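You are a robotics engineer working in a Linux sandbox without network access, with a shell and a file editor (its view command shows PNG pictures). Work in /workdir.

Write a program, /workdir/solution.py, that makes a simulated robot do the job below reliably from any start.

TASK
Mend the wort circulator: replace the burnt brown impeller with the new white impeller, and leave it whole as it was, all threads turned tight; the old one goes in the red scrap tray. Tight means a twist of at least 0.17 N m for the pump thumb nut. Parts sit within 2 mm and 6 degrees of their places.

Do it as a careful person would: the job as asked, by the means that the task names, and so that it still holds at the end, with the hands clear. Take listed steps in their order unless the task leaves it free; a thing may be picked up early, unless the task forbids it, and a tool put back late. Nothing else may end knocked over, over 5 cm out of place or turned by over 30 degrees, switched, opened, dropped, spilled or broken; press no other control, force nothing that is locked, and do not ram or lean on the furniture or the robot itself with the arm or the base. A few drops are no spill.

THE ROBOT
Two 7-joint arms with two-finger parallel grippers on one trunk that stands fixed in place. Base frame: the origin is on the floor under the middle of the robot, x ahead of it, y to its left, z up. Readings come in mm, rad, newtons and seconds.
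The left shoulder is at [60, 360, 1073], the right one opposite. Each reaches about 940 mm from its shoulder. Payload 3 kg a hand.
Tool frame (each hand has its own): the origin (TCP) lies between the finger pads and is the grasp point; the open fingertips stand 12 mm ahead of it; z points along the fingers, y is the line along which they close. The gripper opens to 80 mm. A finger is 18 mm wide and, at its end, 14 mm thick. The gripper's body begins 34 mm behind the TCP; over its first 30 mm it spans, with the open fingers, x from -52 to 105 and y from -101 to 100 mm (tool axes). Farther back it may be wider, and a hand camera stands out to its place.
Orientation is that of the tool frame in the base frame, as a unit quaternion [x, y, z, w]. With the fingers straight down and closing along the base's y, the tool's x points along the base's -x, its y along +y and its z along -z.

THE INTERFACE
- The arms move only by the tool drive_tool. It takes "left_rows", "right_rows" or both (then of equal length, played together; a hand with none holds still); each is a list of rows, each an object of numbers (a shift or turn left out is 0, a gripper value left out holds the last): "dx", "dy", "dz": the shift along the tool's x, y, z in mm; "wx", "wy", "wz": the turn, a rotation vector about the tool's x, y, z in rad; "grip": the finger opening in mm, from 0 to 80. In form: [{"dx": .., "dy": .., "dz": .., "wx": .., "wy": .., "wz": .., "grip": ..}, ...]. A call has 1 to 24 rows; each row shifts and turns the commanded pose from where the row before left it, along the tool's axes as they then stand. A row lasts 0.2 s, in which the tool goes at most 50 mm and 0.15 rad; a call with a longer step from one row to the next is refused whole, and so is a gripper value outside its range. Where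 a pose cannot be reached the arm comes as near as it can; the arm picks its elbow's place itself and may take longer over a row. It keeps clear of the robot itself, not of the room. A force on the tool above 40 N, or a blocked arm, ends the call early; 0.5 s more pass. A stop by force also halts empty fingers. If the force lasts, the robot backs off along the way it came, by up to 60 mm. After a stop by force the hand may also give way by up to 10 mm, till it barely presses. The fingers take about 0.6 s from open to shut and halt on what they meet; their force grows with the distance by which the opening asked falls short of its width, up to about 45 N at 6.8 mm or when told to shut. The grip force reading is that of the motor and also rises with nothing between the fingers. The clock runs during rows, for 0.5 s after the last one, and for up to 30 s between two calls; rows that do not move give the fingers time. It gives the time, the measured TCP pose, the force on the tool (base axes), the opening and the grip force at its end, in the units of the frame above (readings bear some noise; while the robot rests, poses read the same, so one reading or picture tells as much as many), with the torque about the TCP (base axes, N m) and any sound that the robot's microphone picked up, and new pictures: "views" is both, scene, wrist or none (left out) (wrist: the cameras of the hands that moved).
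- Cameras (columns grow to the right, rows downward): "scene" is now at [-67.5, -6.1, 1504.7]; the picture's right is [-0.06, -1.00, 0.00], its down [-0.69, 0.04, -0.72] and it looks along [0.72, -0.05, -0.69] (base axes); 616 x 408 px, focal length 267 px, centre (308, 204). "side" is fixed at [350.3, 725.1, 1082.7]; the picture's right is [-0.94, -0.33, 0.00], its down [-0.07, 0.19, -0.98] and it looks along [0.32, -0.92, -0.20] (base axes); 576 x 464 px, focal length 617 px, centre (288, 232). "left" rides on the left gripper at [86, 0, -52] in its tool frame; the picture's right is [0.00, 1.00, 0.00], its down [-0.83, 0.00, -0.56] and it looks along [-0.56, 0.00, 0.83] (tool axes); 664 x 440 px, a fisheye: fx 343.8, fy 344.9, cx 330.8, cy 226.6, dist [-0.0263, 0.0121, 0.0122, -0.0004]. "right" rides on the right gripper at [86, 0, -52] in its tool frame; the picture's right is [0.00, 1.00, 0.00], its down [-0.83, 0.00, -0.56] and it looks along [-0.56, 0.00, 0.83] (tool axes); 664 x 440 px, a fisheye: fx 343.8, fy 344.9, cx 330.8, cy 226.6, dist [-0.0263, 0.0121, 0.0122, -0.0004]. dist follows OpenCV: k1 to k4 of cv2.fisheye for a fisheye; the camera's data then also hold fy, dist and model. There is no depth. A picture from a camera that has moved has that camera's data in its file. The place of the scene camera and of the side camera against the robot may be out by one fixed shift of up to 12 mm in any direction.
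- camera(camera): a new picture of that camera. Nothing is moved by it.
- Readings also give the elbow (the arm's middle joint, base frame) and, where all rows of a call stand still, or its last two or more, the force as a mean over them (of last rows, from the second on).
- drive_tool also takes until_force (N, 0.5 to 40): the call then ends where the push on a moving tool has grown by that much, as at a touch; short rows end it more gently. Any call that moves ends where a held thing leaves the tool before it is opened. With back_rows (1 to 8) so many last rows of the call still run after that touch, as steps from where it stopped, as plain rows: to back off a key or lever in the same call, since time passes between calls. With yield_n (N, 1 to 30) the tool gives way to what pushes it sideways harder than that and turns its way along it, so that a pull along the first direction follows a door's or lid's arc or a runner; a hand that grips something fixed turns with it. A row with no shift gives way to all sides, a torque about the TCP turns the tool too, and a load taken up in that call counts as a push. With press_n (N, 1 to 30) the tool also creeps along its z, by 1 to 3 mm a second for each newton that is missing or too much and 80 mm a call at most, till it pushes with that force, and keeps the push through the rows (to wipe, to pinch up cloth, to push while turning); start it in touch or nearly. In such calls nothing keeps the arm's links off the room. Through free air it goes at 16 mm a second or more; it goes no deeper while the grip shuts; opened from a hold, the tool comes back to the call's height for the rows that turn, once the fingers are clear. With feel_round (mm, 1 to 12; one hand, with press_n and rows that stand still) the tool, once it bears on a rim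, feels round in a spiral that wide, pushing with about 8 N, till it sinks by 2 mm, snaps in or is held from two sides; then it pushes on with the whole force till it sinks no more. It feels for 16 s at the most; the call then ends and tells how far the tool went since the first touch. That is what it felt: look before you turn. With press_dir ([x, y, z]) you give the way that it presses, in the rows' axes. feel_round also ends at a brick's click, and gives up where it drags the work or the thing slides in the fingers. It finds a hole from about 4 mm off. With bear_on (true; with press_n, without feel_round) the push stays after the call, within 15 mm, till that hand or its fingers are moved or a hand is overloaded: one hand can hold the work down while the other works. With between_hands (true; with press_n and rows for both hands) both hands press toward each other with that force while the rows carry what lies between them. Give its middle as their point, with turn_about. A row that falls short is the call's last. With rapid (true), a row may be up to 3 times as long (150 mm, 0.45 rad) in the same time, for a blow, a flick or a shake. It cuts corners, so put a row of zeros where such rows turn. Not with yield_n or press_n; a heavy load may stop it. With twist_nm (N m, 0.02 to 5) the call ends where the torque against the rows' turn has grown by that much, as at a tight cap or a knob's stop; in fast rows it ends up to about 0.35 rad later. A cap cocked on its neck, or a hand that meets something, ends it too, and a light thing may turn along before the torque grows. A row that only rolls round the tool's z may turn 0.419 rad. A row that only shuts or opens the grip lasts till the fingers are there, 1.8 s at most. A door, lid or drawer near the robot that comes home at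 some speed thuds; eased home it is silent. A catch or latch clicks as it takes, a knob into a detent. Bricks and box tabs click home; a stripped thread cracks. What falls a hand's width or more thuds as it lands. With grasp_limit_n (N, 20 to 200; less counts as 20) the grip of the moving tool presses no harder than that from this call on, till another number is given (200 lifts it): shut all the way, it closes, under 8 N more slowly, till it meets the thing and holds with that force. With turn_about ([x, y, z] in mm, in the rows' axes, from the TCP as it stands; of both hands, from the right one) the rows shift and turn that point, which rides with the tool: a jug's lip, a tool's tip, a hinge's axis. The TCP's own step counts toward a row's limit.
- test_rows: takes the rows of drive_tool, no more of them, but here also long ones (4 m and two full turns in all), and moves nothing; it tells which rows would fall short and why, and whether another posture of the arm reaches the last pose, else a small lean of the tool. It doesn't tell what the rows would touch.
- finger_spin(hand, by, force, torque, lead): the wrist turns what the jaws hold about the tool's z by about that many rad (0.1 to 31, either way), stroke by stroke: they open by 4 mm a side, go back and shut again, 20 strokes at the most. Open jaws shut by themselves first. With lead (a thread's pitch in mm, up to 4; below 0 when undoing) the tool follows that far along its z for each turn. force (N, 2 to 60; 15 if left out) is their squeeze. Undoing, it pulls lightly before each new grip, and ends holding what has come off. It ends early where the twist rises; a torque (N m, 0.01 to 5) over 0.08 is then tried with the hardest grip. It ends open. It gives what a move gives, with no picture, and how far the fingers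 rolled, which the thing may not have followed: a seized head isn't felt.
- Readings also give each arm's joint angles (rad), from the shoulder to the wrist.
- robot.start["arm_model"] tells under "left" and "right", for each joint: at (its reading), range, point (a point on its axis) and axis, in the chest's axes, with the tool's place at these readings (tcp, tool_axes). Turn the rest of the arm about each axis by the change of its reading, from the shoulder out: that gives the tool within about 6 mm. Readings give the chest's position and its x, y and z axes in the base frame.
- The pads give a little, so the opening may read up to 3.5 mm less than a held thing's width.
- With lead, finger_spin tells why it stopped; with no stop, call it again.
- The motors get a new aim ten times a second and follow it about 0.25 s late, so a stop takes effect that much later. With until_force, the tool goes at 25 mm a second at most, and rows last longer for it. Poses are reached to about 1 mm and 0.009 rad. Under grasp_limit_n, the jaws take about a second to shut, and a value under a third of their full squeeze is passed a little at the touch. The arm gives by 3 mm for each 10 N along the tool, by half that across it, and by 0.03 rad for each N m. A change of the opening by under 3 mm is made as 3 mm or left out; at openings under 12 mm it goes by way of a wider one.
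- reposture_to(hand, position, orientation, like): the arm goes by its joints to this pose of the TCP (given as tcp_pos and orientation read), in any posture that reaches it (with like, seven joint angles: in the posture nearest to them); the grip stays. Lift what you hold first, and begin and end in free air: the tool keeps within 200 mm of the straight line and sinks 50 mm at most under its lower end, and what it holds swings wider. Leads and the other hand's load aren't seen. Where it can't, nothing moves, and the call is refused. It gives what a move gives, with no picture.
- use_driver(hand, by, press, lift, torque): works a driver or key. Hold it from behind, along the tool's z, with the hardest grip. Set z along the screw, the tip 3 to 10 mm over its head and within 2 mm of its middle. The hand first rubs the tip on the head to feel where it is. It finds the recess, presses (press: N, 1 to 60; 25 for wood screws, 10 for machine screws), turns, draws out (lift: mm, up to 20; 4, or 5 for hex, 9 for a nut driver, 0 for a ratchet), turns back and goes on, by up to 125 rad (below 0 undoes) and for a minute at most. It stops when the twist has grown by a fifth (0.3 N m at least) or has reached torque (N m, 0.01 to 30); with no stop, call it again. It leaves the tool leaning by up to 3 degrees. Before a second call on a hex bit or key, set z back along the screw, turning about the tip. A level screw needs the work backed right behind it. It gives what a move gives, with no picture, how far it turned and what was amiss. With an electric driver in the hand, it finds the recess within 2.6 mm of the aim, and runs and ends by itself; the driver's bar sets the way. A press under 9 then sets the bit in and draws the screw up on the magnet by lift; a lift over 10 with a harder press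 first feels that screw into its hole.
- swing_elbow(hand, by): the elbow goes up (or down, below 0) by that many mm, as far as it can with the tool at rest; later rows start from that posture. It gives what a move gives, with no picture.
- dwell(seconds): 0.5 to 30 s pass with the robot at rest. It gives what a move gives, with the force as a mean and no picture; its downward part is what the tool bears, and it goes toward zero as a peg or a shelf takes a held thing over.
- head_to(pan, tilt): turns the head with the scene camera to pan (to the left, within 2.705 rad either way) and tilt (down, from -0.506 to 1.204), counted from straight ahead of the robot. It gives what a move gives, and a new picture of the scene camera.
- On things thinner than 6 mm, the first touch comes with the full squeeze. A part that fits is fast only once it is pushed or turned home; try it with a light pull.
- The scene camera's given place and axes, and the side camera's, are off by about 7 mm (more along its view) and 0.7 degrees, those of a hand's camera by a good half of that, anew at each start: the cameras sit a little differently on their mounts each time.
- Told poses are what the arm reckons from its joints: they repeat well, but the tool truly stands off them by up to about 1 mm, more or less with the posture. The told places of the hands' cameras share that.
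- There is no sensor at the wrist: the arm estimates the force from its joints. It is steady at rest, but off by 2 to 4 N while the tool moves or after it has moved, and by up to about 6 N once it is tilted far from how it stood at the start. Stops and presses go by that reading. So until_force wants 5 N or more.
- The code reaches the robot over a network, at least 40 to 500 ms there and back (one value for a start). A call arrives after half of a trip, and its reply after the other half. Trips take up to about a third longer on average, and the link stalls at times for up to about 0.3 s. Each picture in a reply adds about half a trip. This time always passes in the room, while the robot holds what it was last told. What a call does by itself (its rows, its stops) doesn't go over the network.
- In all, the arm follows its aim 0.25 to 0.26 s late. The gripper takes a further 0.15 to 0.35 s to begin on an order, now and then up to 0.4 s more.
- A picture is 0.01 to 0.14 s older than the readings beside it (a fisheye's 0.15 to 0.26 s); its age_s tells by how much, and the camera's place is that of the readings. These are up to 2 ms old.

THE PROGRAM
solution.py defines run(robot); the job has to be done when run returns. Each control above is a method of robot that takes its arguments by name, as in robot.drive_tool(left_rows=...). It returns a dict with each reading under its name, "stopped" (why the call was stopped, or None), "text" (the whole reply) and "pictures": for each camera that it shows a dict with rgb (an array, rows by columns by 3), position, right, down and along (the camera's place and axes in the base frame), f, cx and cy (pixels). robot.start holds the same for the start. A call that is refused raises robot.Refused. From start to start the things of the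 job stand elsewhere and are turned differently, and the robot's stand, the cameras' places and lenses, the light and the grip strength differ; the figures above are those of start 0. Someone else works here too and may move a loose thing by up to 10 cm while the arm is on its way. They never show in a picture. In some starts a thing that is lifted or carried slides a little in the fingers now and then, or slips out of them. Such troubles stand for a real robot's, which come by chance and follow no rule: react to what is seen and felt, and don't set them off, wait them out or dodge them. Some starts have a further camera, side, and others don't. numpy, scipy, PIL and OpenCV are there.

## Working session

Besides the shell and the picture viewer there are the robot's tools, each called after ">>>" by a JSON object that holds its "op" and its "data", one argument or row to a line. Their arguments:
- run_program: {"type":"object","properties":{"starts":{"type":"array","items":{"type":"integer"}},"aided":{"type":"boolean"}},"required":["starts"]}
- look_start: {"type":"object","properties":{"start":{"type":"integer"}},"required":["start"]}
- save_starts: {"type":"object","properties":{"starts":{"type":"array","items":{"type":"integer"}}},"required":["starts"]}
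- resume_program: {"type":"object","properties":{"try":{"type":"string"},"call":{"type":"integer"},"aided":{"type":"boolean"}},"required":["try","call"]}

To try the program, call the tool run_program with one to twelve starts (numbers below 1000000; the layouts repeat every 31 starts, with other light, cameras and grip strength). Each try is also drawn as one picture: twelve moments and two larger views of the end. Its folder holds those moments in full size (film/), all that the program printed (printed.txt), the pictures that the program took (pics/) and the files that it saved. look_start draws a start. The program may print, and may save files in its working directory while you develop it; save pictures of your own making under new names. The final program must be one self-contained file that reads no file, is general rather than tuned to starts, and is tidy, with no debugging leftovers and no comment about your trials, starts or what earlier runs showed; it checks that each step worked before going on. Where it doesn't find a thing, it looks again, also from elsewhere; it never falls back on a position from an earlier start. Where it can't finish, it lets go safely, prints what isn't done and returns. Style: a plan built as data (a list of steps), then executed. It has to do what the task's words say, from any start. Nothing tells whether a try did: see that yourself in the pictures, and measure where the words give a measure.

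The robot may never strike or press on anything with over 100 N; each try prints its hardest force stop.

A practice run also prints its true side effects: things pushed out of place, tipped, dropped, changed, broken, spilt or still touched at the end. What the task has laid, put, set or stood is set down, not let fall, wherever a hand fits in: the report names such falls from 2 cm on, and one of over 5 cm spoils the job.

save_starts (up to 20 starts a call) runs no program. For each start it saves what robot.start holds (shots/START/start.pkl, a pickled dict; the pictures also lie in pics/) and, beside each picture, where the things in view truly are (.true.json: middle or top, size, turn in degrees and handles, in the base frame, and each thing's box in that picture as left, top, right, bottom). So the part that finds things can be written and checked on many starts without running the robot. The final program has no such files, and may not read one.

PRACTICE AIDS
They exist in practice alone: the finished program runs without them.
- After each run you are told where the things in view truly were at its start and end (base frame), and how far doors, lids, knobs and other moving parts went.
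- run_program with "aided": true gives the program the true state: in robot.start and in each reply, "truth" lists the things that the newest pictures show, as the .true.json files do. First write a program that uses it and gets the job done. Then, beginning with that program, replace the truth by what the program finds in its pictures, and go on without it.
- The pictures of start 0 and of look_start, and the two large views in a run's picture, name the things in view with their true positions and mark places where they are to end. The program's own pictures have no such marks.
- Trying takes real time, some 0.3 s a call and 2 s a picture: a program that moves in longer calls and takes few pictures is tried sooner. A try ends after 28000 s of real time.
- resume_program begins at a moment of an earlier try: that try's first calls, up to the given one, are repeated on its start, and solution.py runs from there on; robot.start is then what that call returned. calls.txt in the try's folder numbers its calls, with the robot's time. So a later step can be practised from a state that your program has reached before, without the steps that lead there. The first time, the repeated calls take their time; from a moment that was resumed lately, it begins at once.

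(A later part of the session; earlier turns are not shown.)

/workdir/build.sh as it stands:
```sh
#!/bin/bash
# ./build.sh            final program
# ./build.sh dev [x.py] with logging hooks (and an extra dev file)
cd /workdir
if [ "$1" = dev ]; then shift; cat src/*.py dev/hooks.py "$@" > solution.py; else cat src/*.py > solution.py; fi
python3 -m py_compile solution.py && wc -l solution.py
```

```bash
cd /workdir && cat src/30_vision.py src/40_arm.py
```

```text
# ---------------------------------------------------------------- pictures

DIRECTIONS = np.array([(math.cos(angle), math.sin(angle)) for angle in np.arange(6) * math.pi / 6])


class View:
    """One picture of a hand camera, with its edge maps and the hand's state when it was taken."""

    def __init__(self, picture, tool, opening, mount):
        self.tool, self.camera, self.fingers = tool, tool @ mount, hand_shape(round(opening))
        self.focus = np.array([picture['f'], picture['fy']], float)
        self.centre = np.array([picture['cx'], picture['cy']], float)
        self.bend = [*picture['dist'][::-1], 1]
        rgb = np.asarray(picture['rgb'], np.float32)
        self.size = np.array(rgb.shape[1::-1])
        smooth = cv2.GaussianBlur(rgb, (0, 0), 0.7)
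        light = np.sqrt(cv2.GaussianBlur(rgb.mean(2), (0, 0), 4) + 10)[..., None]
        across, down = self.slopes = [cv2.Sobel(smooth, cv2.CV_32F, *order) / light for order in ((1, 0), (0, 1))]
        power = (across ** 2 + down ** 2).sum(2)
        self.grain = max(math.sqrt(np.percentile(power, 30)), 0.3)
        self.bearing = np.dstack([(across ** 2 - down ** 2).sum(2), 2 * (across * down).sum(2)])
        self.bearing /= (power + (3 * self.grain) ** 2)[..., None]
        colour = cv2.GaussianBlur(rgb, (0, 0), 1.2) + 1
        ratios = colour[..., 1:] / colour[..., :1]
        greyish = (np.abs(np.log(ratios)) < 0.4).all(2) & (colour[..., 1] > 40)
        self.ratios = ratios / (np.median(ratios[greyish], axis=0) if greyish.any() else 1)
        self.maps = {}

    def tinted(self, tint):
        if tint not in self.maps:
            low, high = np.array(TINTS[tint]).T
            self.maps[tint] = ((self.ratios > low) & (self.ratios < high)).all(2).astype(np.float32)
        return self.maps[tint]

    def bearings(self, blur):
        """The directions of the edges as doubled angles, spread over so many pixels."""
        blur = round(2 * min(max(blur, 0.5), 6)) / 2
        if blur not in self.maps:
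            self.maps[blur] = cv2.GaussianBlur(self.bearing, (0, 0), blur) * math.hypot(1, blur / 1.5)
        return self.maps[blur]

    def busy(self, points, radius):
        """The share of the picture round each point, out to this many mm, that is taken up by edges."""
        size = 2 * round(radius * self.focus[0] / np.linalg.norm(points.mean(0) - self.camera[:3, 3]) / 4) * 2 + 1
        if ('busy', size) not in self.maps:
            edges = np.linalg.norm(self.bearings(1), axis=2) > 0.45
            self.maps['busy', size] = cv2.blur(edges.astype(np.float32), (size, size))
        return sample(self.maps['busy', size], self.pixels(points)[None])[0]

    def project(self, points):
        """Pixels of points given in the camera's axes."""
        aside = np.hypot(points[..., 0], points[..., 1]) + 1e-9
        angle = np.arctan2(aside, points[..., 2])
        reach = angle * np.polyval(self.bend, np.minimum(angle, 1.3) ** 2)
        return points[..., :2] * (reach / aside)[..., None] * self.focus + self.centre

    def pixels(self, points):
        return self.project(moved(inverse(self.camera), points))

    def rays(self, pixels):
        """Directions in the base frame along which these pixels look."""
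        flat = (np.asarray(pixels, float) - self.centre) / self.focus
        angle = reach = np.hypot(flat[..., 0], flat[..., 1]) + 1e-9
        for _ in range(6):
            angle = reach / np.polyval(self.bend, np.minimum(angle, 1.3) ** 2)
        rays = np.concatenate([flat * (np.sin(angle) / reach)[..., None], np.cos(angle)[..., None]], -1)
        return rays @ self.camera[:3, :3].T

    def inside(self, pixels, margin=6):
        within = ((pixels >= margin) & (pixels < self.size - margin)).all(-1)
        return within & (np.linalg.norm((pixels - self.centre) / self.focus, axis=-1) < 1.07)

    def shows(self, points, others=()):
        """Which of these points lie in the picture with neither the hand nor other things before them."""
        seen = self.inside(self.pixels(points))
        for shape, pose in [(self.fingers, self.tool), *others]:
            back = inverse(pose)
            seen &= ~shape.hides(moved(back, points), moved(back, self.camera[:3, 3]))
        return seen

    def outline(self, shape, pose, others=()):
        """The shape's visible edge points in its own axes, with their pixels and edge normals."""
        edges = shape.outline(moved(inverse(pose), self.camera[:3, 3]))
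        edges = edges[self.shows(moved(pose, edges[:, :3]), others)]
        pixels = self.pixels(moved(pose, edges[:, :3]))
        along = self.pixels(moved(pose, edges[:, :3] + 0.1 * edges[:, 3:])) - pixels
        along /= np.linalg.norm(along, axis=1, keepdims=True) + 1e-9
        return edges[:, :3], pixels, along[:, ::-1] * (1, -1)

    def nearest_edges(self, pixels, normals, reach):
        """How far along each normal the likeliest edge lies, and how clear it is (0 to 1)."""
        steps = np.arange(-2 * reach - 1, 2 * reach + 1.01, 0.5)
        tangents = normals[:, ::-1] * (1, -1)
        spots = pixels[:, None] + steps[None, :, None] * normals[:, None]
        slopes = [sum(sample(slope, spots + side * tangents[:, None]) for side in (-1.2, 0, 1.2)) / 3
                  for slope in self.slopes]
        across, along = (np.linalg.norm(slopes[0] * way[:, None, :1] + slopes[1] * way[:, None, 1:], axis=2)
                         for way in (normals, tangents))
        before, here, after = across[:, :-2], across[:, 1:-1], across[:, 2:]
        strength = np.maximum(here - 1.5 * along[:, 1:-1], 0) ** 2
        clear = strength / (strength + (2.5 * self.grain) ** 2) * ((here >= before) & (here > after))
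        liking = clear * here ** 0.3 * np.exp(-0.5 * (steps[1:-1] / reach) ** 2)
        best = np.arange(len(pixels)), liking.argmax(1)
        curve = np.minimum(before[best] - 2 * here[best] + after[best], -1e-6)
        offset = steps[1:-1][best[1]] + 0.25 * np.clip((before[best] - after[best]) / curve, -1, 1)
        return offset, clear[best]

    def explained(self, pixels, normals, others):
        """Which of these edge points would show as well if only the other things were there."""
        taken = np.zeros(len(pixels), bool)
        for _, theirs, their_normals in (self.outline(shape, pose) for shape, pose in others):
            apart = pixels[:, None] - theirs
            taken |= ((np.abs(normals @ their_normals.T) > 0.93) & (np.abs(apart).max(2) < 3.5)
                      & (np.abs((apart * their_normals).sum(2)) < 2)).any(1)
        return taken

    def agreement(self, shape, pose, others=()):
        """The share of the shape's own outline that the picture shows, and how many points were tried.

        It is the share in the direction that fares worst, so that one long edge cannot pass for a shape.
        """
        _, pixels, normals = self.outline(shape, pose, others)
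        own = ~self.explained(pixels, normals, others)
        pixels, normals = pixels[own], normals[own]
        if len(pixels) < 12:
            return 0.0, len(pixels)
        offset, clear = self.nearest_edges(pixels, normals, 1.0)
        _, cell, crowd = np.unique(pixels // 3 @ (1, 1000), return_inverse=True, return_counts=True)
        weights = (DIRECTIONS @ normals.T) ** 2 / crowd[cell]
        return float(min(weights @ (clear * np.exp(-0.5 * offset ** 2)) / weights.sum(1))), len(pixels)


def sample(image, spots):
    return cv2.remap(image, spots.astype(np.float32), None, cv2.INTER_LINEAR, borderMode=cv2.BORDER_REPLICATE)


def fit(sights, arrange, spread, reaches=(4, 3, 2, 1.5, 1, 1), others=()):
    """Fits shapes' outlines to the edges in the pictures.

    sights lists (view, shape). arrange(values) gives, for each sight, the camera's pose and the
    shape's pose. The values start at 0 and are expected to lie within their spread.
    """
    spread = np.asarray(spread, float)
    values = np.zeros(len(spread))
    for reach in reaches:
        matches = []
        for (view, shape), (camera, pose) in zip(sights, arrange(values)):
            points, pixels, normals = view.outline(shape, view.camera @ inverse(camera) @ pose, others)
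            offset, clear = view.nearest_edges(pixels, normals, reach) if len(points) else (np.zeros(0),) * 2
            matches.append((view, points, normals, (pixels * normals).sum(1) + offset, clear))

        def misses(trial):
            return np.concatenate([
                (view.project(moved(inverse(camera) @ pose, points)) * normals).sum(1) - target
                for (view, points, normals, target, _), (camera, pose) in zip(matches, arrange(trial))])

        clear = np.concatenate([match[4] for match in matches])
        miss = misses(values)
        slope = np.column_stack([(misses(values + step) - miss) * 1e3 for step in np.diag(spread) / 1e3])
        change = np.zeros(len(spread))
        for _ in range(5):
            weight = clear / (1 + ((miss + slope @ change) / (0.6 * reach)) ** 2)
            weighed = slope.T * weight
            change = -np.linalg.solve(weighed @ slope + np.eye(len(spread)), weighed @ miss + values / spread)
        values = values + change * spread
    return values


def refine(views, shape, pose, axes, spread, others=(), reaches=(4, 3, 2, 1.5, 1, 1)):
    """The pose near the given one that fits best. spread: how far it may shift along and turn about the axes."""
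    def nudged(values):
        return axes @ nudge(values) @ inverse(axes) @ pose

    sights = [(view, shape) for view in views]
    return nudged(fit(sights, lambda values: [(view.camera, nudged(values)) for view in views],
                      spread, reaches, others))


def likeness(views, thing, pose, others):
    """How well the pictures bear out the thing at this pose, from 0 to 1."""
    shares, counts = np.array([view.agreement(thing.shape, pose, others) for view in views]).T
    core = moved(pose, thing.core)
    tints = np.concatenate([sample(view.tinted(thing.tint), view.pixels(core)[None])[0][view.shows(core, others)]
                            for view in views])
    if len(tints) < 4 or tints.mean() < 0.5:
        return 0.0
    return float(shares @ counts / (counts.sum() + 6))


TILE = 48.0
TILE_SHIFTS = np.array([(x, y, 0) for x, y in itertools.product(np.arange(-22.5, 23, 3), repeat=2)])


def sweep(views, thing, pose, shifts, others):
    """Slides the thing from the pose by these shifts. Gives the best score and the pose that has it."""
    core = moved(pose, thing.core)
    views = [view for view in views if view.shows(core).mean() > 0.3]
    tint = np.max([np.zeros(len(shifts))] + [
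        sample(view.tinted(thing.tint), view.pixels(core + shifts[:, None])).mean(1) for view in views], axis=0)
    shifts = shifts[tint > 0.45]
    if not len(shifts):
        return 0.0, pose
    total, seen = np.zeros(len(shifts)), 0
    for view in views:
        points, _, normals = view.outline(thing.shape, pose, others)
        count = len(points)
        if count < 20:
            continue
        points, normals = moved(pose, points[::count // 70 + 1]), normals[::count // 70 + 1]
        bearings = view.bearings(1.2 * view.focus[0] / gap(view.camera, pose))
        found, (across, down) = sample(bearings, view.pixels(points + shifts[:, None])), normals.T
        alike = np.clip(found[..., 0] * (across ** 2 - down ** 2) + found[..., 1] * 2 * across * down, -0.3, 0.5)
        weights = (normals @ DIRECTIONS.T) ** 2
        total += count * (alike @ weights / weights.sum(0)).min(1)
        seen += count
    return total.max() / math.sqrt(seen + 1), shift(*shifts[total.argmax()]) @ pose


def settle_on(views, thing, pose, others, loose=0):
    """Fits the thing near the pose. Gives its likeness and its pose.

    loose says by how many mm it may be off in any way; with 0 it keeps resting as it does.
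    """
    reaches = (4, 3, 2, 1.5, 1, 1)
    if loose:
        spread, reaches = loose * np.array([1, 1, 1, 0.02, 0.02, 0.025]), (*range(loose, 4, -2), *reaches)
    else:
        spread = (4, 4, 0.15, 0.002, 0.002, 0.1) if abs(pose[2, 2]) > 0.999 else (4, 4, 1, 0.03, 0.03, 0.15)
    pose = refine(views, thing.shape, pose, shift(*moved(pose, thing.middle)), spread, others, reaches)
    buried = any((shape.distance(moved(inverse(place) @ pose, thing.core)) < -1).mean() > 0.5
                 for shape, place in others)
    return (0.0 if buried else likeness(views, thing, pose, others)), pose


def stands_out(views, points):
    """Which points have edges all about them, in each picture that shows them."""
    shown = np.array([view.shows(points) for view in views])
    busy = np.array([view.busy(points, 25) > 0.25 for view in views])
    return shown.any(0) & (busy | ~shown).all(0)


def search(views, thing, rests, tiles, others, loose=0):
    """Tries these ways of resting on each tile, a middle and its shifts. Gives likenesses with their poses."""
    if thing.tint == 'plain' and not loose:
        tiles = [(middle, shifts[stands_out(views, middle + shifts + (0, 0, 25))]) for middle, shifts in tiles]
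    swept = [sweep(views, thing, shift(*middle) @ rest, shifts, others)
             for middle, shifts in tiles if len(shifts) for rest in rests]
    swept.sort(key=lambda found: -found[0])
    return [settle_on(views, thing, pose, others, loose) for score, pose in swept[:60 if loose else 12] if score > 0.5]


def bundle(views, shape, mount, pump, doubt):
    """The camera's place on the hand and the pump's pose that explain all these pictures together.

    doubt says by how many mm the pump's pose may be off.
    """
    def corrected(values):
        return mount @ nudge(values[:6]), pump @ shift(*values[6:9]) @ turn(z=values[9])

    def arrange(values):
        new_mount, new_pump = corrected(values)
        return [(view.tool @ new_mount, new_pump) for view in views]

    spread = 5, 5, 7, 0.01, 0.01, 0.01, doubt, doubt, doubt, doubt / 300
    return corrected(fit([(view, shape) for view in views], arrange, spread, (14, 10, 7, 5, 3, 2, 1.5, 1, 1)))


def pump_in(view):
    """Finds the whole pump by its pair of brass nuts. Gives the agreement and the pump's pose."""
    _, _, stats, middles = cv2.connectedComponentsWithStats(view.tinted('yellow').astype(np.uint8))
    blobs = [(ray / -ray[2], area) for ray, area in zip(view.rays(middles[1:]), stats[1:, cv2.CC_STAT_AREA])
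             if area > 40 and ray[2] < -0.3]
    best = 0.0, None
    for (a, area_a), (b, area_b) in itertools.combinations(blobs, 2):
        depth = 2 * STUD_Y / (np.linalg.norm(a - b) + 1e-9)
        sizes = [area / (math.pi * (12 * view.focus[0] / (depth * np.linalg.norm(ray))) ** 2)
                 for ray, area in ((a, area_a), (b, area_b))]
        if not (100 < depth < 550 and 0.25 < min(sizes) and 0.6 < max(sizes) < 1.8):
            continue
        middle = view.camera[:3, 3] + depth * (a + b) / 2 - (0, 0, NUT_SEAT + 11)
        ahead = np.array([(a - b)[1], (b - a)[0]])
        ahead *= np.sign(ahead @ middle[:2])
        pose = shift(*middle) @ turn(z=math.atan2(ahead[1], ahead[0]))
        pose = refine([view], WHOLE_PUMP, pose, pose @ shift(z=NUT_SEAT), (10, 10, 15, 0.01, 0.01, 0.1),
                      reaches=(8, 6, 4, 3, 2, 2, 1.5, 1, 1))
        share, count = view.agreement(WHOLE_PUMP, pose)
        if count > 500 and share > best[0]:
            best = share, shift(*pose[:3, 3]) @ turn(z=yaw_of(pose))
    return best


class Table:
    """A map of the table round the pump: its front edge, and where things stand that have no model."""

    CELL = 4.0
    XS, YS = np.arange(-280, 320, CELL), np.arange(-500, 440, CELL)

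    def __init__(self, pump, views, known):
        self.pump, self.back, self.z = pump, inverse(pump), pump[2, 3]
        xs, ys = np.meshgrid(self.XS, self.YS, indexing='ij')
        self.cells = moved(pump, np.dstack([xs, ys, 0 * xs]))
        flat = self.cells.reshape(-1, 3)
        covered = np.min([shape.distance(moved(inverse(pose), flat + (0, 0, 15))) for shape, pose in known], axis=0)
        seeds = (covered > 22) & (covered < 30)
        top = covered < 22
        for view in views:
            top |= self.bare_in(view, flat, seeds, known)
        top = cv2.morphologyEx(top.reshape(xs.shape).astype(np.uint8), cv2.MORPH_CLOSE, np.ones((5, 5))) > 0
        fronts = top.argmax(0)
        front = np.convolve(np.bincount(fronts[fronts > 0], minlength=3), (1, 1, 1), 'same').argmax()
        top[:front], top[front:front + 2] = True, top[front + 2]
        _, patches = cv2.connectedComponents((~top).astype(np.uint8))
        clutter = (patches > 0) & (np.bincount(patches.ravel())[patches] > 40)
        self.to_edge = self.distances(xs >= self.XS[front])
        self.to_clutter = self.distances(~clutter) - self.distances(clutter)
        self.spots = self.cells[::4, ::4][((self.to_edge > 35) & (self.to_clutter > 25) & (xs < 40))[::4, ::4]]

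    @staticmethod
    def bare_in(view, cells, seeds, known):
        """Which cells the picture shows as one plain surface with the ground round the known things."""
        edges = np.linalg.norm(view.bearings(1), axis=2) > 0.45
        plain = (~edges & (view.tinted('plain') > 0)).astype(np.uint8)
        _, regions = cv2.connectedComponents(cv2.morphologyEx(plain, cv2.MORPH_OPEN, np.ones((7, 7))), connectivity=4)
        seen = view.shows(cells, known)
        columns, rows = np.clip(view.pixels(cells).round().astype(int), 0, view.size - 1).T
        region = np.where(seen, regions[rows, columns], 0)
        votes = np.bincount(region[seeds], minlength=regions.max() + 1)
        votes[0] = 0
        return (votes > max(20, 0.15 * votes.max()))[region]

    def distances(self, mask):
        return self.CELL * cv2.distanceTransform(mask.astype(np.uint8), cv2.DIST_L2, 5)

    def look_up(self, chart, points):
        index = np.rint((moved(self.back, points)[..., :2] - (self.XS[0], self.YS[0])) / self.CELL).astype(int)
        index = np.clip(index, 0, np.array(chart.shape[:2]) - 1)
        return chart[index[..., 0], index[..., 1]]

    def clearance(self, points):
        """Room between points and the clutter, which is taken to rise steeply from its border."""
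        away = self.look_up(self.to_clutter, points)
        return np.maximum(away, 0.45 * (points[..., 2] - self.z - np.minimum(35 - 2 * away, 250)))


# ---------------------------------------------------------------- the arms

ROW_KEYS = 'dx', 'dy', 'dz', 'wx', 'wy', 'wz'
ROWS_PER_CALL = 24
TOUCH = 7.0
FINGER_ROOM = 16.0
LEAST_FINGER_ROOM = 7.0
HOVER = 50.0
MOST_LEAN = 1.3
STRAIGHT_ELBOW = 0.45


def pointing_down(yaw, lean=0.0, roll=0.0):
    """The turn of a tool with its fingers down. A positive lean raises its camera."""
    return turn(z=yaw) @ turn(y=math.pi + lean) @ turn(x=roll)


def raised(pose, by):
    return shift(z=by) @ pose


def backed(tool, by):
    return tool @ shift(z=-by)


def lean_cost(lean):
    return 60 * lean + 200 * np.maximum(lean - 0.9, 0)


def rows_along(poses):
    return [dict(zip(ROW_KEYS, map(float, (*(inverse(a) @ b)[:3, 3], *rotation_between(a, b)))))
            for a, b in zip(poses, poses[1:])]


class Arm:
    """One arm with its hand camera.

    aim: the pose last commanded. load: the thing in its fingers. hold: that thing's pose in the
    tool's axes. skewed: whether it seems to sit otherwise in them than was meant.
    """

    def __init__(self, robot, readings, side):
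        self.robot, self.readings, self.side = robot, readings, side
        self.outward = 1 if side == 'left' else -1
        self.shoulder = np.array(readings['chest position']) + (60, 360 * self.outward, 0)
        self.rest = shift(*self.shoulder + (320, 40 * self.outward, 57)) @ pointing_down(0)
        self.aim = self.pose()
        picture = readings['pictures'][side]
        camera = shift(*picture['position'])
        camera[:3, :3] = np.column_stack([picture['right'], picture['down'], picture['along']])
        self.mount = inverse(self.aim) @ camera
        self.calibrated = False
        self.load, self.hold, self.width, self.skewed = None, None, 0.0, False

    def reading(self, name):
        return self.readings[f'{self.side}_{name}']

    def pose(self):
        pose = shift(*self.reading('tcp_pos'))
        pose[:3, :3] = Rotation.from_quat(self.reading('orientation')).as_matrix()
        return pose

    def view(self, picture):
        return View(picture, self.pose(), self.reading('opening'), self.mount)

    def look(self):
        self.drive([{}])
        return self.view(self.robot.camera(camera=self.side)['pictures'][self.side])

    def azimuth(self, poses):
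        return np.arctan2(poses[..., 1, 3] - self.shoulder[1], poses[..., 0, 3] - self.shoulder[0])

    def wrist_turn(self, poses):
        """How far the tool is turned from facing away from the shoulder."""
        return wrapped(np.arctan2(-poses[..., 0, 1], poses[..., 1, 1]) - self.azimuth(poses))

    def spare_reach(self, poses):
        """How much farther the arm could stretch with the tool at these poses."""
        fingers = poses[..., :3, 2]
        wrist = poses[..., :3, 3] - 207 * fingers - self.shoulder
        along = (wrist * fingers).sum(-1)
        return 719 - np.hypot(np.linalg.norm(wrist - along[..., None] * fingers, axis=-1) - 88, along)

    def strain(self, poses):
        """A cost for how awkward these tool poses are, endless where they or the way up are out of reach."""
        spare = np.minimum(self.spare_reach(poses), self.spare_reach(raised(poses, 70)))
        twist, lean = np.abs(self.wrist_turn(poses)), np.arccos(np.clip(-poses[..., 2, 2], -1, 1))
        cost = 2 * np.maximum(15 - spare, 0) + 8 * twist + 40 * np.maximum(twist - 1.5, 0) + lean_cost(lean)
        return np.where((spare > 3) & (twist < 2.1) & (lean < MOST_LEAN), cost, np.inf)

    def can_reach(self, pose):
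        if self.spare_reach(pose) > 15 and abs(self.wrist_turn(pose)) < 1.6 and pose[2, 2] < -0.98:
            return True
        rows = rows_along(self.way(self.aim, pose, 120, 0.4))
        return 'every row is in reach' in self.robot.test_rows(**{f'{self.side}_rows': rows})['text']

    def within_reach(self, pose):
        """The pose, drawn toward the shoulder as far as need be."""
        azimuth = self.azimuth(pose)
        while self.spare_reach(pose) < 10:
            pose = shift(-10 * math.cos(azimuth), -10 * math.sin(azimuth)) @ pose
        return pose

    def way(self, start, end, step, angle=0.13):
        """Poses along a straight line, on which the wrist turns the way that its joint allows."""
        ends = []
        for pose in (start, end):
            yaw = self.azimuth(pose) + self.wrist_turn(pose)
            ends.append(np.array([*pose[:3, 3], yaw, *rotation_between(pointing_down(yaw), pose)]))
        change = ends[1] - ends[0]
        count = math.ceil(max(1, gap(start, end) / step, (abs(change[3]) + np.linalg.norm(change[4:])) / angle))
        return [shift(*at[:3]) @ pointing_down(at[3]) @ turn(*at[4:]) for at in np.linspace(*ends, count + 1)]

    def drive(self, rows, **options):
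        """Plays the rows and tells why they were stopped, if they were. A lost load is a Mishap."""
        for first in range(0, len(rows), ROWS_PER_CALL):
            part = rows[first:first + ROWS_PER_CALL]
            reply = self.robot.drive_tool(**{f'{self.side}_rows': part}, **options)
            self.readings.update(reply)
            for row in part:
                self.aim = self.aim @ nudge([row.get(key, 0.0) for key in ROW_KEYS])
            if reply['stopped'] or 'press_n' in options or gap(self.aim, self.pose()) > 2:
                self.aim = self.pose()
            if self.load:
                self.follow_load()
            if reply['stopped']:
                return reply['stopped']
        return None

    def follow_load(self):
        thing = self.load
        thing.pose = self.pose() @ self.hold
        if self.reading('opening') < self.width - 5:
            thing.dropped = True
            self.let_go()
            self.move(raised(self.aim, 30))
            raise Mishap(f'the {thing.name} slipped out of the fingers')

    def move(self, *targets):
        """Goes through free air, gently if it holds something."""
        poses, pace = [self.aim], (10, 0.09) if self.load else (40, 0.13)
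        for target in targets:
            if gap(poses[-1], target) > 0.05 or np.linalg.norm(rotation_between(poses[-1], target)) > 0.001:
                poses += self.way(poses[-1], target, *pace)[1:]
        stopped = self.drive(rows_along(poses))
        if stopped:
            raise Mishap(f'the {self.side} arm was stopped: {stopped}')

    def bend_elbow(self):
        """Brings back an elbow that has gone past straight, which rows cannot do."""
        if self.reading('joint angles')[3] < STRAIGHT_ELBOW:
            self.move(raised(self.aim, 40))
            like = list(self.reading('joint angles'))
            like[1], like[3] = like[1] - 0.4, STRAIGHT_ELBOW + 0.4
            with contextlib.suppress(self.robot.Refused):
                self.readings.update(self.robot.reposture_to(hand=self.side, position=self.reading('tcp_pos'),
                                                             orientation=self.reading('orientation'), like=like))
            self.aim = self.pose()

    def feel_toward(self, target, step, force=TOUCH):
        """Goes straight to the target unless it meets something, and tells whether it did."""
        return bool(self.drive(rows_along(self.way(self.aim, target, step)), until_force=force))

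    def feel_upward(self, by, step, force=TOUCH):
        return self.feel_toward(raised(self.aim, by), step, force)

    def steady_at(self, target):
        """Works off what is left to the target. A small bob carries each correction past the dead band."""
        for _ in range(3):
            pose = self.pose()
            error = np.array([*(target - pose)[:3, 3], *target[:3, :3] @ rotation_between(pose, target)])
            if np.linalg.norm(error * (1, 1, 0.4, 60, 60, 60)) < 1:
                return
            aim = about(self.aim[:3, 3], nudge(0.7 * error)) @ self.aim
            self.move(raised(aim, 2.5), aim)
        if gap(self.pose(), target) > 4:
            raise Mishap(f'the {self.side} arm falls short of where it is to go')

    def open_to(self, opening):
        self.load, self.skewed = None, False
        if abs(self.reading('opening') - opening) > 2:
            self.drive([{'grip': float(opening)}])

    def let_go(self):
        self.open_to(min(max(self.width, self.reading('opening')) + FINGER_ROOM, 80))

    def grasp(self, thing, grip, width):
        """Shuts the fingers on the thing, which centres it between them. With no width, any hold will do."""
        before = self.reading('opening')
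        self.drive([{'grip': 0.0}, {}])
        opening = self.reading('opening')
        if not (-4 < opening - width < 2.5 if width else opening > 10):
            self.open_to(before)
            self.move(backed(self.aim, HOVER))
            raise Mishap(f'the fingers shut to {opening:.0f} mm instead of on the {thing.name}')
        hold = inverse(self.pose()) @ thing.pose
        self.hold = shift(y=-(hold @ grip)[1, 3]) @ hold
        self.load, self.width, self.skewed, thing.dropped = thing, width or 10.0, not width, False
```

```bash
cd /workdir && cat src/50_scene.py
```

```text
# ---------------------------------------------------------------- what stands where

# The likeness at which a thing is believed at once, and those that do where no better fit turns up.
SURE, LIKELY, FAINT = 0.45, 0.39, 0.32


class Scene:
    """What is believed about the pump, the table and the loose things."""

    def __init__(self):
        self.things = all_things()
        self.pump = self.table = None

    def solids(self, *apart_from):
        return [(PUMP, self.pump)] + [(thing.shape, thing.pose) for thing in self.things.values()
                                      if thing.pose is not None and thing not in apart_from]

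    def set_pump(self, pose):
        """Places the pump as it is first found: whole, with the old impeller inside."""
        self.pump = pose
        for name in ('right nut', 'left nut', 'head', 'old impeller'):
            self.things[name].pose = pose @ self.things[name].seat

    def over_pump(self, pose):
        return flat_gap(pose, self.pump) < 75 and pose[2, 3] > self.pump[2, 3] + 30

    @staticmethod
    def distance(points, solids):
        return np.min([shape.distance(moved(inverse(pose), points)) for shape, pose in solids], axis=0)

    def room(self, shape, pose, solids):
        """The least distance from a shape to these solids."""
        theirs = np.vstack([moved(place, other.points) for other, place in solids])
        return min(self.distance(moved(pose, shape.points), solids).min(), self.distance(theirs, [(shape, pose)]).min())

    def height(self, shape, pose):
        return moved(pose, shape.points)[:, 2].min() - self.pump[2, 3]

    def clutter_room(self, shape, pose):
        return self.table.clearance(moved(pose, shape.points)).min() if self.table else math.inf

    def crowding(self, thing, pose, grip, opening):
        """A cost for how near the hand comes to other things when it holds the thing at this pose.

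        It is endless if the open hand would touch anything there, or on its way in or out.
        """
        hand, tool, solids = hand_shape(round(opening), whole=True), pose @ grip, self.solids(thing)
        height, room, clutter = self.height(hand, tool), self.room(hand, tool, solids), self.clutter_room(hand, tool)
        way_out = [backed(tool, by) for by in (12, 25, HOVER)] + [raised(backed(tool, HOVER), 30)]
        if (room < 2 or clutter < -12
                or any(self.room(hand, at, solids) < 2 for at in way_out + [raised(tool, by) for by in (15, 35, 60)])
                or any(self.room(hand, at, [(thing.shape, pose)]) < 1 for at in way_out)):
            return math.inf
        return 4 * max(2.5 - height, 0) + 3 * max(12 - room, 0) + 3 * max(15 - clutter, 0)

    def passable(self, arm, poses, floor):
        """Whether the hand and its load keep clear at all these poses, and above a floor."""
        solids = self.solids(arm.load)
        riders = [(hand_shape(round(arm.reading('opening')), whole=True), np.eye(4))]
        riders += [(arm.load.shape, arm.hold)] if arm.load else []
        margin = 35 if arm.skewed else 6
        return all(self.height(shape, pose @ hold) > floor and self.room(shape, pose @ hold, solids) > margin
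                   and self.clutter_room(shape, pose @ hold) > 8 for pose in poses for shape, hold in riders)

    def route(self, arm, target):
        """The lowest way up, across and down to the target that keeps clear."""
        start = arm.aim
        floor = 62 if flat_gap(start, target) > 25 else 0
        for z in np.arange(min(start[2, 3], target[2, 3]), max(self.pump[2, 3] + 340, target[2, 3] + 1), 12):
            up, across = (raised(pose, max(z - pose[2, 3], 0)) for pose in (start, target))
            if self.passable(arm, arm.way(up, across, 10, 0.08), floor):
                break
        return up, across, target

    def confirm(self, thing, views, least=SURE):
        """Fits the thing where it is believed to be, in the posture that suits best. Tells whether it is there."""
        others = self.solids(thing)
        score, pose = settle_on(views, thing, thing.pose, others)
        rivals = []
        if thing.seat is not None:
            rivals.append(settle_on(views, thing, pose, others, loose=4))
            if thing.dropped:
                rivals += self.fits_on_seat(thing, views)
            if thing.dropped or not self.over_pump(thing.pose):
                rivals += self.fits_on_table(thing, views, thing.place(), 0, thing.lies)
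        return self.accept(thing, [(score, pose)] + [(rival - 0.05, pose) for rival, pose in rivals], least)

    def accept(self, thing, fits, least=SURE):
        """Takes the best of these fits for the thing's pose, if it is good enough, and tells whether it was."""
        good = [(score, pose) for score, pose in fits if score > least and self.could_rest(thing, pose)]
        if good:
            thing.pose = max(good, key=lambda fit: fit[0])[1]
        return bool(good)

    def could_rest(self, thing, pose):
        """Whether the thing would lie on something at this pose, and neither in nor on its like."""
        points = moved(pose, thing.shape.points)
        gaps = [(self.distance(points, [solid]).min(), solid[0] is thing.shape) for solid in self.solids(thing)]
        height = self.height(thing.shape, pose)
        sunk = height < -2.5 or any(away < (-2 if alike else -5) for away, alike in gaps)
        borne = height < 5 or any(away < 5 for away, alike in gaps if not alike)
        return self.near_seat(thing, pose) or (borne and not sunk)

    def near_seat(self, thing, pose):
        if thing.seat is None:
            return False
        x, y, z = (inverse(self.pump @ thing.seat) @ pose)[:3, 3]
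        return math.hypot(x, y) < 4 and -3 < z < thing.entry + 3

    def tiles(self, near, radius, level, possible):
        """Search tiles round a point at a level above the table, each with those of its spots that are possible."""
        steps = TILE * np.arange(-math.ceil(radius / TILE), math.ceil(radius / TILE) + 1)
        middles = [np.array([near[0] + x, near[1] + y, self.pump[2, 3] + level])
                   for x, y in itertools.product(steps, steps) if math.hypot(x, y) < radius + TILE / 2]
        tiles = [(middle, TILE_SHIFTS[possible(middle + TILE_SHIFTS)]) for middle in middles]
        return [(middle, shifts) for middle, shifts in tiles if len(shifts)]

    def fits_on_table(self, thing, views, near, radius, lies):
        table, others = self.table, self.solids(thing)
        mapped_as_clutter = 100 if thing.pose is None else 0

        def free(spots):
            return ((table.look_up(table.to_clutter, spots) > -8 - mapped_as_clutter)
                    & (table.look_up(table.to_edge, spots) > 0) & (self.distance(spots + thing.middle, others) > 2))

        tiles = self.tiles(near, radius, 0, free)
        return [fit for lie in lies for fit in search(views, thing, thing.rests(lie), tiles, others)]

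    def fits_on_seat(self, thing, views):
        return [settle_on(views, thing, raised(self.pump @ thing.seat, z), self.solids(thing), loose=4)
                for z in range(0, thing.entry + 3, 4)]

    def fits_askew(self, thing, views, near):
        """Fits of a thing that lies on another or leans against it. The first picture gives the hints."""
        others, size = self.solids(thing), thing.shape.high[0]

        def propped(spots):
            away = self.distance(spots, others)
            return (away > 1) & (away < size + 5) & (self.table.look_up(self.table.to_clutter, spots) > -8)

        tiles = [tile for level in (size, DECK + 5, DECK + 25) for tile in self.tiles(near, 70, level, propped)]
        hints = sorted(search(views[:1], thing, thing.askew(), tiles, others, loose=10), key=lambda fit: -fit[0])
        return [settle_on(views, thing, pose, others, loose=4) for _, pose in hints[:10]]

    def seek(self, thing, views, near, radius):
        """Searches round a point for the thing, and tells whether it was found."""
        def rounds():
            yield self.fits_on_table(thing, views, near, radius, thing.lies[:1])
            yield self.fits_on_table(thing, views, near, radius, thing.lies[1:])
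            if thing.pose is not None and thing.seat is not None and radius < 200:
                yield self.fits_on_seat(thing, views) + self.fits_askew(thing, views, near)

        fits = []
        for more in rounds():
            fits += more
            if self.accept(thing, fits):
                return True
        return self.accept(thing, fits, LIKELY if thing.tint == 'plain' else FAINT)

    def review(self, view, *apart_from):
        """Follows things on the table that the picture shows to have been moved."""
        for thing in self.things.values():
            if thing.pose is None or thing in apart_from or self.over_pump(thing.pose):
                continue
            others = self.solids(thing)
            in_sight = view.shows(moved(thing.pose, thing.core), others).mean() > 0.6
            if in_sight and settle_on([view], thing, thing.pose, others)[0] < FAINT:
                self.accept(thing, self.fits_on_table(thing, [view], thing.place(), 110, [thing.nearest_lie()]))

    def pump_as_seen(self, view):
        """The pump's pose by this one picture, which shares the arm's small errors at this spot."""
        return refine([view], PUMP, self.pump, self.pump, (1, 1, 0.5, 0.001, 0.001, 0.003), self.solids()[1:],
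                      reaches=(2, 1.5, 1, 1))

    def height_on_seat(self, thing, view):
        """How far above its seat the thing is seen to sit, or endless if it is not seen there."""
        seat, others = self.pump_as_seen(view) @ thing.seat, self.solids(thing)
        fits = [refine([view], thing.shape, raised(seat, z), seat, (0.15, 0.15, 2, 0.002, 0.002, 0.005), others,
                       reaches=(3, 2, 1.5, 1, 1)) for z in (0, 2, 4, 6)]
        score, pose = max(((likeness([view], thing, pose, others), pose) for pose in fits), key=lambda fit: fit[0])
        if score < LIKELY:
            return math.inf
        thing.pose = pose
        return pose[2, 3] - seat[2, 3]

    def fit_load(self, arm, view):
        """Finds how the thing sits in the fingers, where it may have slid, swung or turned."""
        thing, others = arm.load, self.solids(arm.load)
        slides = [(0.0, np.eye(4))] + [(0.03, turn(z=spin)) for spin in (-0.4, -0.2, 0.2, 0.4) if thing.period]
        slides += [(0.03 + 0.04 * abs(swing), shift(z=down) @ about((0, 0, 4.5), turn(y=swing)))
                   for down in (0, 4, 8) for swing in np.linspace(-1.4, 1.4, 15)]
        fits = []
        for doubt, slide in slides:
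            pose = refine([view], thing.shape, view.tool @ slide @ arm.hold, view.tool,
                          (2, 0.7, 2, 0.01, 0.06, 0.1 if thing.period else 0.01), others, (6, 4, 3, 2, 1.5, 1, 1))
            fits.append((view.agreement(thing.shape, pose, others)[0] - doubt, pose))
        score, pose = max(fits, key=lambda fit: fit[0])
        if score > FAINT:
            arm.skewed = arm.skewed or tilt_of(inverse(view.tool @ arm.hold) @ pose) > 0.2
            thing.pose, arm.hold = pose, inverse(view.tool) @ pose
        elif score < FAINT / 2:
            arm.skewed = True


# ---------------------------------------------------------------- where things are to go

YAWS = np.radians(np.arange(0, 360, 15))


def postures(thing, lie, sways, yaw):
    """Ways to set the thing on a plane so that it comes to lie so, and how many degrees off balance each is.

    Those of a round thing have its y axis level.
    """
    tilt, side = lie
    sides, axes = ([side], np.eye(3)[:2]) if thing.period else ([0, 180] if tilt % 180 else [0], np.eye(3)[1:2])
    tips = [np.zeros(3)] + [sign * sway * axis for sway in sways for sign in (1, -1) for axis in axes]
    rests = [(thing.resting(turn(*np.radians(tip)) @ lying(tilt, side)), np.linalg.norm(tip))
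             for tip in tips for side in sides]
    return (np.array([turn(z=yaw + more) @ rest for rest, _ in rests for more in YAWS]),
            np.repeat([sway for _, sway in rests], len(YAWS)))


def combine(spots, spot_costs, rests, rest_costs=0.0):
    poses = np.array([shift(*spot) for spot in spots]).reshape(-1, 1, 4, 4) @ rests
    costs = np.asarray(spot_costs)[:, None] + rest_costs + np.zeros(len(rests))
    return poses.reshape(-1, 4, 4), costs.ravel()


class Goal:
    """Where a thing is to go. It offers poses for it, each with a cost, and tells whether a pose meets it.

    point: about where it is. lead: from how high the thing is let down to it. slack: how far above
    its pose the thing may come to rest. landmarks: the loose things by which it is found.
    """

    lead, slack, landmarks, tight_fit = 65.0, 3.0, (), False

    def __init__(self, scene, thing, arms):
        self.scene, self.thing, self.arms = scene, thing, arms


class OnPump(Goal):
    """In its own place on the pump. A nut counts as there once it sits on the start of its thread."""

    tight_fit = True

    def __init__(self, scene, thing, arms):
        super().__init__(scene, thing, arms)
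        self.seat = scene.pump @ thing.seat
        self.point, self.lead = self.seat[:3, 3], thing.entry + 8
        self.slack = THREAD_LENGTH if thing.shape is NUT else 0.0

    def offers(self):
        yaws = [0.0] if self.thing.period else YAWS
        return combine([self.point], [0.0], np.array([turn(z=yaw_of(self.seat) + yaw) for yaw in yaws]))

    def met(self, pose):
        turned = self.thing.period and abs(wrapped(yaw_of(pose) - yaw_of(self.seat))) > 0.07
        return (flat_gap(pose, self.seat) < 2 and -3 < pose[2, 3] - self.point[2] < self.slack + 1.8
                and tilt_of(pose) < 0.09 and not turned and not self.thing.dropped)


class InTray(Goal):
    """Set down on the floor of the tray, standing or lying as it comes."""

    def __init__(self, scene, thing, arms):
        super().__init__(scene, thing, arms)
        self.tray = scene.things['tray']
        self.point, self.landmarks = self.tray.place(), [self.tray]

    def offers(self):
        lie = self.thing.nearest_lie()
        reach = 1.0 if lie == UPRIGHT else 0.5
        spots = np.array([(x * reach, y * reach, TRAY_FLOOR) for x in (-18, 0, 18) for y in (-28, -14, 0, 14, 28)])
        return combine(moved(self.tray.pose, spots), 0.7 * np.hypot(*spots[:, :2].T),
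                       postures(self.thing, lie, (), yaw_of(self.scene.pump))[0])

    def met(self, pose):
        x, y, _ = np.abs(moved(inverse(self.tray.pose) @ pose, self.thing.middle))
        low = self.scene.height(self.thing.shape, pose) < TRAY_FLOOR + 5
        return x < 26 and y < 36 and low and not self.thing.dropped


class OnTable(Goal):
    """At a free spot on the table, from where an arm can take it on to a point, or else to its seat."""

    def __init__(self, scene, thing, arms, point=None, lie=UPRIGHT):
        super().__init__(scene, thing, arms)
        self.point, self.lie = moved(scene.pump, thing.seat[:3, 3]) if point is None else point, lie
        self.sways = thing.sways if thing.off_balance(lie) > 20 else ()

    def charts(self):
        """Maps of how far it is to other things, to the table's edge and to clutter."""
        table, solids = self.scene.table, self.scene.solids(self.thing)
        room = np.min([self.scene.distance(table.cells.reshape(-1, 3) + (0, 0, z), solids) for z in (3, 33, 60)], 0)
        return np.dstack([room.reshape(table.to_edge.shape), table.to_edge, table.to_clutter])

    def margins(self, charts, spots, rest):
        """The least of each map under the thing, if it rested so at each of these spots."""
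        footprint = 4 * np.unique(np.rint(moved(rest, self.thing.shape.points) * (1, 1, 0) / 4), axis=0)
        return self.scene.table.look_up(charts, spots[:, None] + footprint).min(1)

    def offers(self):
        spots = self.scene.table.spots
        tools = np.array([shift(*spot) @ pointing_down(0) for spot in spots + (0, 0, 30)])
        onward = [arm for arm in self.arms if arm.spare_reach(shift(*self.point) @ pointing_down(0)) > -5]
        spare = np.max([arm.spare_reach(tools) for arm in onward[:1] or self.arms], axis=0)
        spots, spare = spots[spare > 20], spare[spare > 20]
        (rests, sways), charts = postures(self.thing, self.lie, self.sways, yaw_of(self.scene.pump)), self.charts()
        spot_costs, rest_costs = 0.25 * np.linalg.norm((spots - self.point)[:, :2], axis=1), 3.0 * sways
        if self.lie != UPRIGHT:
            # To be righted from there, it should lie well within reach and with its top toward the robot.
            spot_costs += 0.5 * np.maximum(130 - spare, 0)
            rest_costs += 25 * (1 + rests[:, :2, 2] @ self.scene.pump[:2, 0])
        poses, costs = combine(spots, spot_costs, rests, rest_costs)
        margins = np.stack([self.margins(charts, spots, rest) for rest in rests], axis=1).reshape(-1, 3)
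        costs += (0.6 * np.maximum((65, 110, 75) - margins, 0) + 2 * np.maximum(32 - margins, 0)).sum(1)
        poses, costs = poses[margins.min(1) > 12], costs[margins.min(1) > 12]
        return np.concatenate([poses, raised(poses, 5)]), np.concatenate([costs, costs + 80])

    def met(self, pose):
        low = self.scene.height(self.thing.shape, pose) < 7
        return low and self.margins(self.charts(), np.zeros((1, 3)), pose).min() > 6


# ---------------------------------------------------------------- choosing grips

# Where on the pads a thing may be held, as x and z in the tool's axes, and what that costs.
PAD_SPOTS = [(x, z, 3 * abs(x) + cost) for x in (0, -5.5, 5.5) for z, cost in ((4.5, 0), (8.5, 15), (0, 15))]
# How much wider than the thing the fingers may come to it, and what that costs.
OPENINGS = (FINGER_ROOM, 0), (LEAST_FINGER_ROOM, 70)
PITCHES = np.radians(np.arange(-180, 180, 6))


@functools.lru_cache(None)
def grips(thing):
    """Ways to hold the thing, the best first: a cost, the tool's pose in the thing's axes, and the width."""
    found = [(40 * rank + 10 * abs(pitch) + cost, hold @ pointing_down(0, pitch) @ shift(-x, 0, -z), width)
             for rank, group in enumerate(thing.holds) for hold, width in group
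             for pitch in PITCHES for x, z, cost in PAD_SPOTS]
    return sorted(found, key=lambda grip: grip[0])


def stances(thing):
    """The poses that the thing may be thought to have: a round one may be turned any way about its axis."""
    if thing.period:
        return thing.pose[None]
    level = math.atan2(thing.pose[2, 1], thing.pose[2, 0])
    spins = YAWS if abs(thing.pose[2, 2]) > 0.98 else (level, level + math.pi)
    return np.array([thing.pose @ turn(z=spin) for spin in spins])


def fits_hand(thing, grip, width):
    """Whether nothing but the pads touches the thing, with the fingers shut or open."""
    points = moved(inverse(grip), thing.shape.points)
    hands = (hand_shape(round(width + more), whole=True) for more in (3, FINGER_ROOM))
    return all(min(hand.distance(points).min(), thing.shape.distance(moved(grip, hand.points)).min()) > 0.4
               for hand in hands)


def above_table(scene, tools, opening):
    return (tools[:, 2, :3] @ hand_corners(round(opening)).T).min(1) + tools[:, 2, 3] > scene.pump[2, 3] + 1.2


def tool_costs(scene, arm, tools, opening):
    """How awkward these tool poses are. It is better to have the camera on the robot's side."""
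    costs, clear = np.full(len(tools), np.inf), above_table(scene, tools, opening)
    costs[clear] = arm.strain(tools[clear]) + 6 * (1 + tools[clear, :2, 0] @ scene.pump[:2, 0])
    return costs


def best_pose(scene, arm, thing, grip, opening, poses, costs, limit=math.inf):
    """The cheapest of these poses of the thing at which the arm can hold it so, with its cost."""
    costs = costs + tool_costs(scene, arm, poses @ grip, opening)
    best, refused = None, np.zeros((0, 3, 3))
    for index in np.argsort(costs)[:300]:
        if costs[index] >= limit:
            break
        tool = poses[index] @ grip
        if (np.abs(refused - tool[:3, :3]).max((1, 2)) < 0.1).sum() > 2:
            continue
        cost = costs[index] + scene.crowding(thing, poses[index], grip, opening)
        if cost >= limit:
            continue
        if arm.can_reach(tool):
            limit, best = cost, poses[index]
        else:
            refused = np.append(refused, [tool[:3, :3]], axis=0)
    return (math.inf if best is None else limit), best


def plan_pick(scene, arms, thing, goal):
    """The arm, the thing's pose, the grip, its width and the opening that serve best here and at the goal.

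    arms lists each arm with the cost of using it.
    """
    (poses, costs), now = goal.offers(), stances(thing)
    _, sorts = np.unique(poses[:, 2].round(2), axis=0, return_index=True)
    options = []
    for cost, grip, width in grips(thing) if len(poses) else ():
        there = poses[sorts] @ grip
        leans = np.arccos(np.clip(-there[:, 2, 2], -1, 1))[above_table(scene, there, width)]
        if len(leans) and leans.min() < MOST_LEAN:
            for arm, extra in arms:
                least = tool_costs(scene, arm, now @ grip, width).min(), costs.min() + lean_cost(leans.min())
                options += [(cost + extra + more, *least, arm, grip, width, width + room) for room, more in OPENINGS]
    best, limit = None, math.inf
    for cost, least_here, least_there, arm, grip, width, opening in sorted(options, key=lambda one: sum(one[:3])):
        if cost + least_here + least_there >= limit:
            break
        if not fits_hand(thing, grip, width):
            continue
        here, stance = best_pose(scene, arm, thing, grip, opening, now, 0.0, limit - cost - least_there)
        if stance is not None:
            there, pose = best_pose(scene, arm, thing, grip, width + FINGER_ROOM, poses, costs, limit - cost - here)
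            if pose is not None:
                limit, best = cost + here + there, (arm, stance, grip, width, opening)
    return best


def plan_pinch(scene, arms, thing):
    """The same where no proper grip has room: level fingers go round the whole thing, with no width to expect."""
    points = moved(thing.pose, thing.shape.points)
    middle = shift(*(points.min(0) + points.max(0)) / 2)
    best, limit = None, math.inf
    for lean, yaw in itertools.product(sorted(PITCHES[np.abs(PITCHES) < 1], key=abs), spaced(0, 2 * math.pi, 0.13)):
        facing = middle @ pointing_down(yaw, lean)
        sideways = moved(inverse(facing), points)[:, 1]
        width, opening = np.ptp(sideways), np.ptp(sideways) + LEAST_FINGER_ROOM
        for (x, z, cost), (arm, extra) in itertools.product(PAD_SPOTS, arms) if opening < 80 else ():
            grip = inverse(thing.pose) @ facing @ shift(-x, sideways.min() + width / 2, -z)
            cost, pose = best_pose(scene, arm, thing, grip, opening, thing.pose[None], cost + extra, limit)
            if pose is not None and fits_hand(thing, grip, width):
                limit, best = cost, (arm, pose, grip, None, opening)
    return best
```

```bash
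cd /workdir && ./build.sh && cp solution.py dev/sol_037.py && awk 'length>120' solution.py | wc -l; python3 -m pyflakes solution.py 2>&1 | head; grep -n "open(\|pickle\|truth" solution.py
```

```text
1758 solution.py
0
python3.13: No module named pyflakes
```

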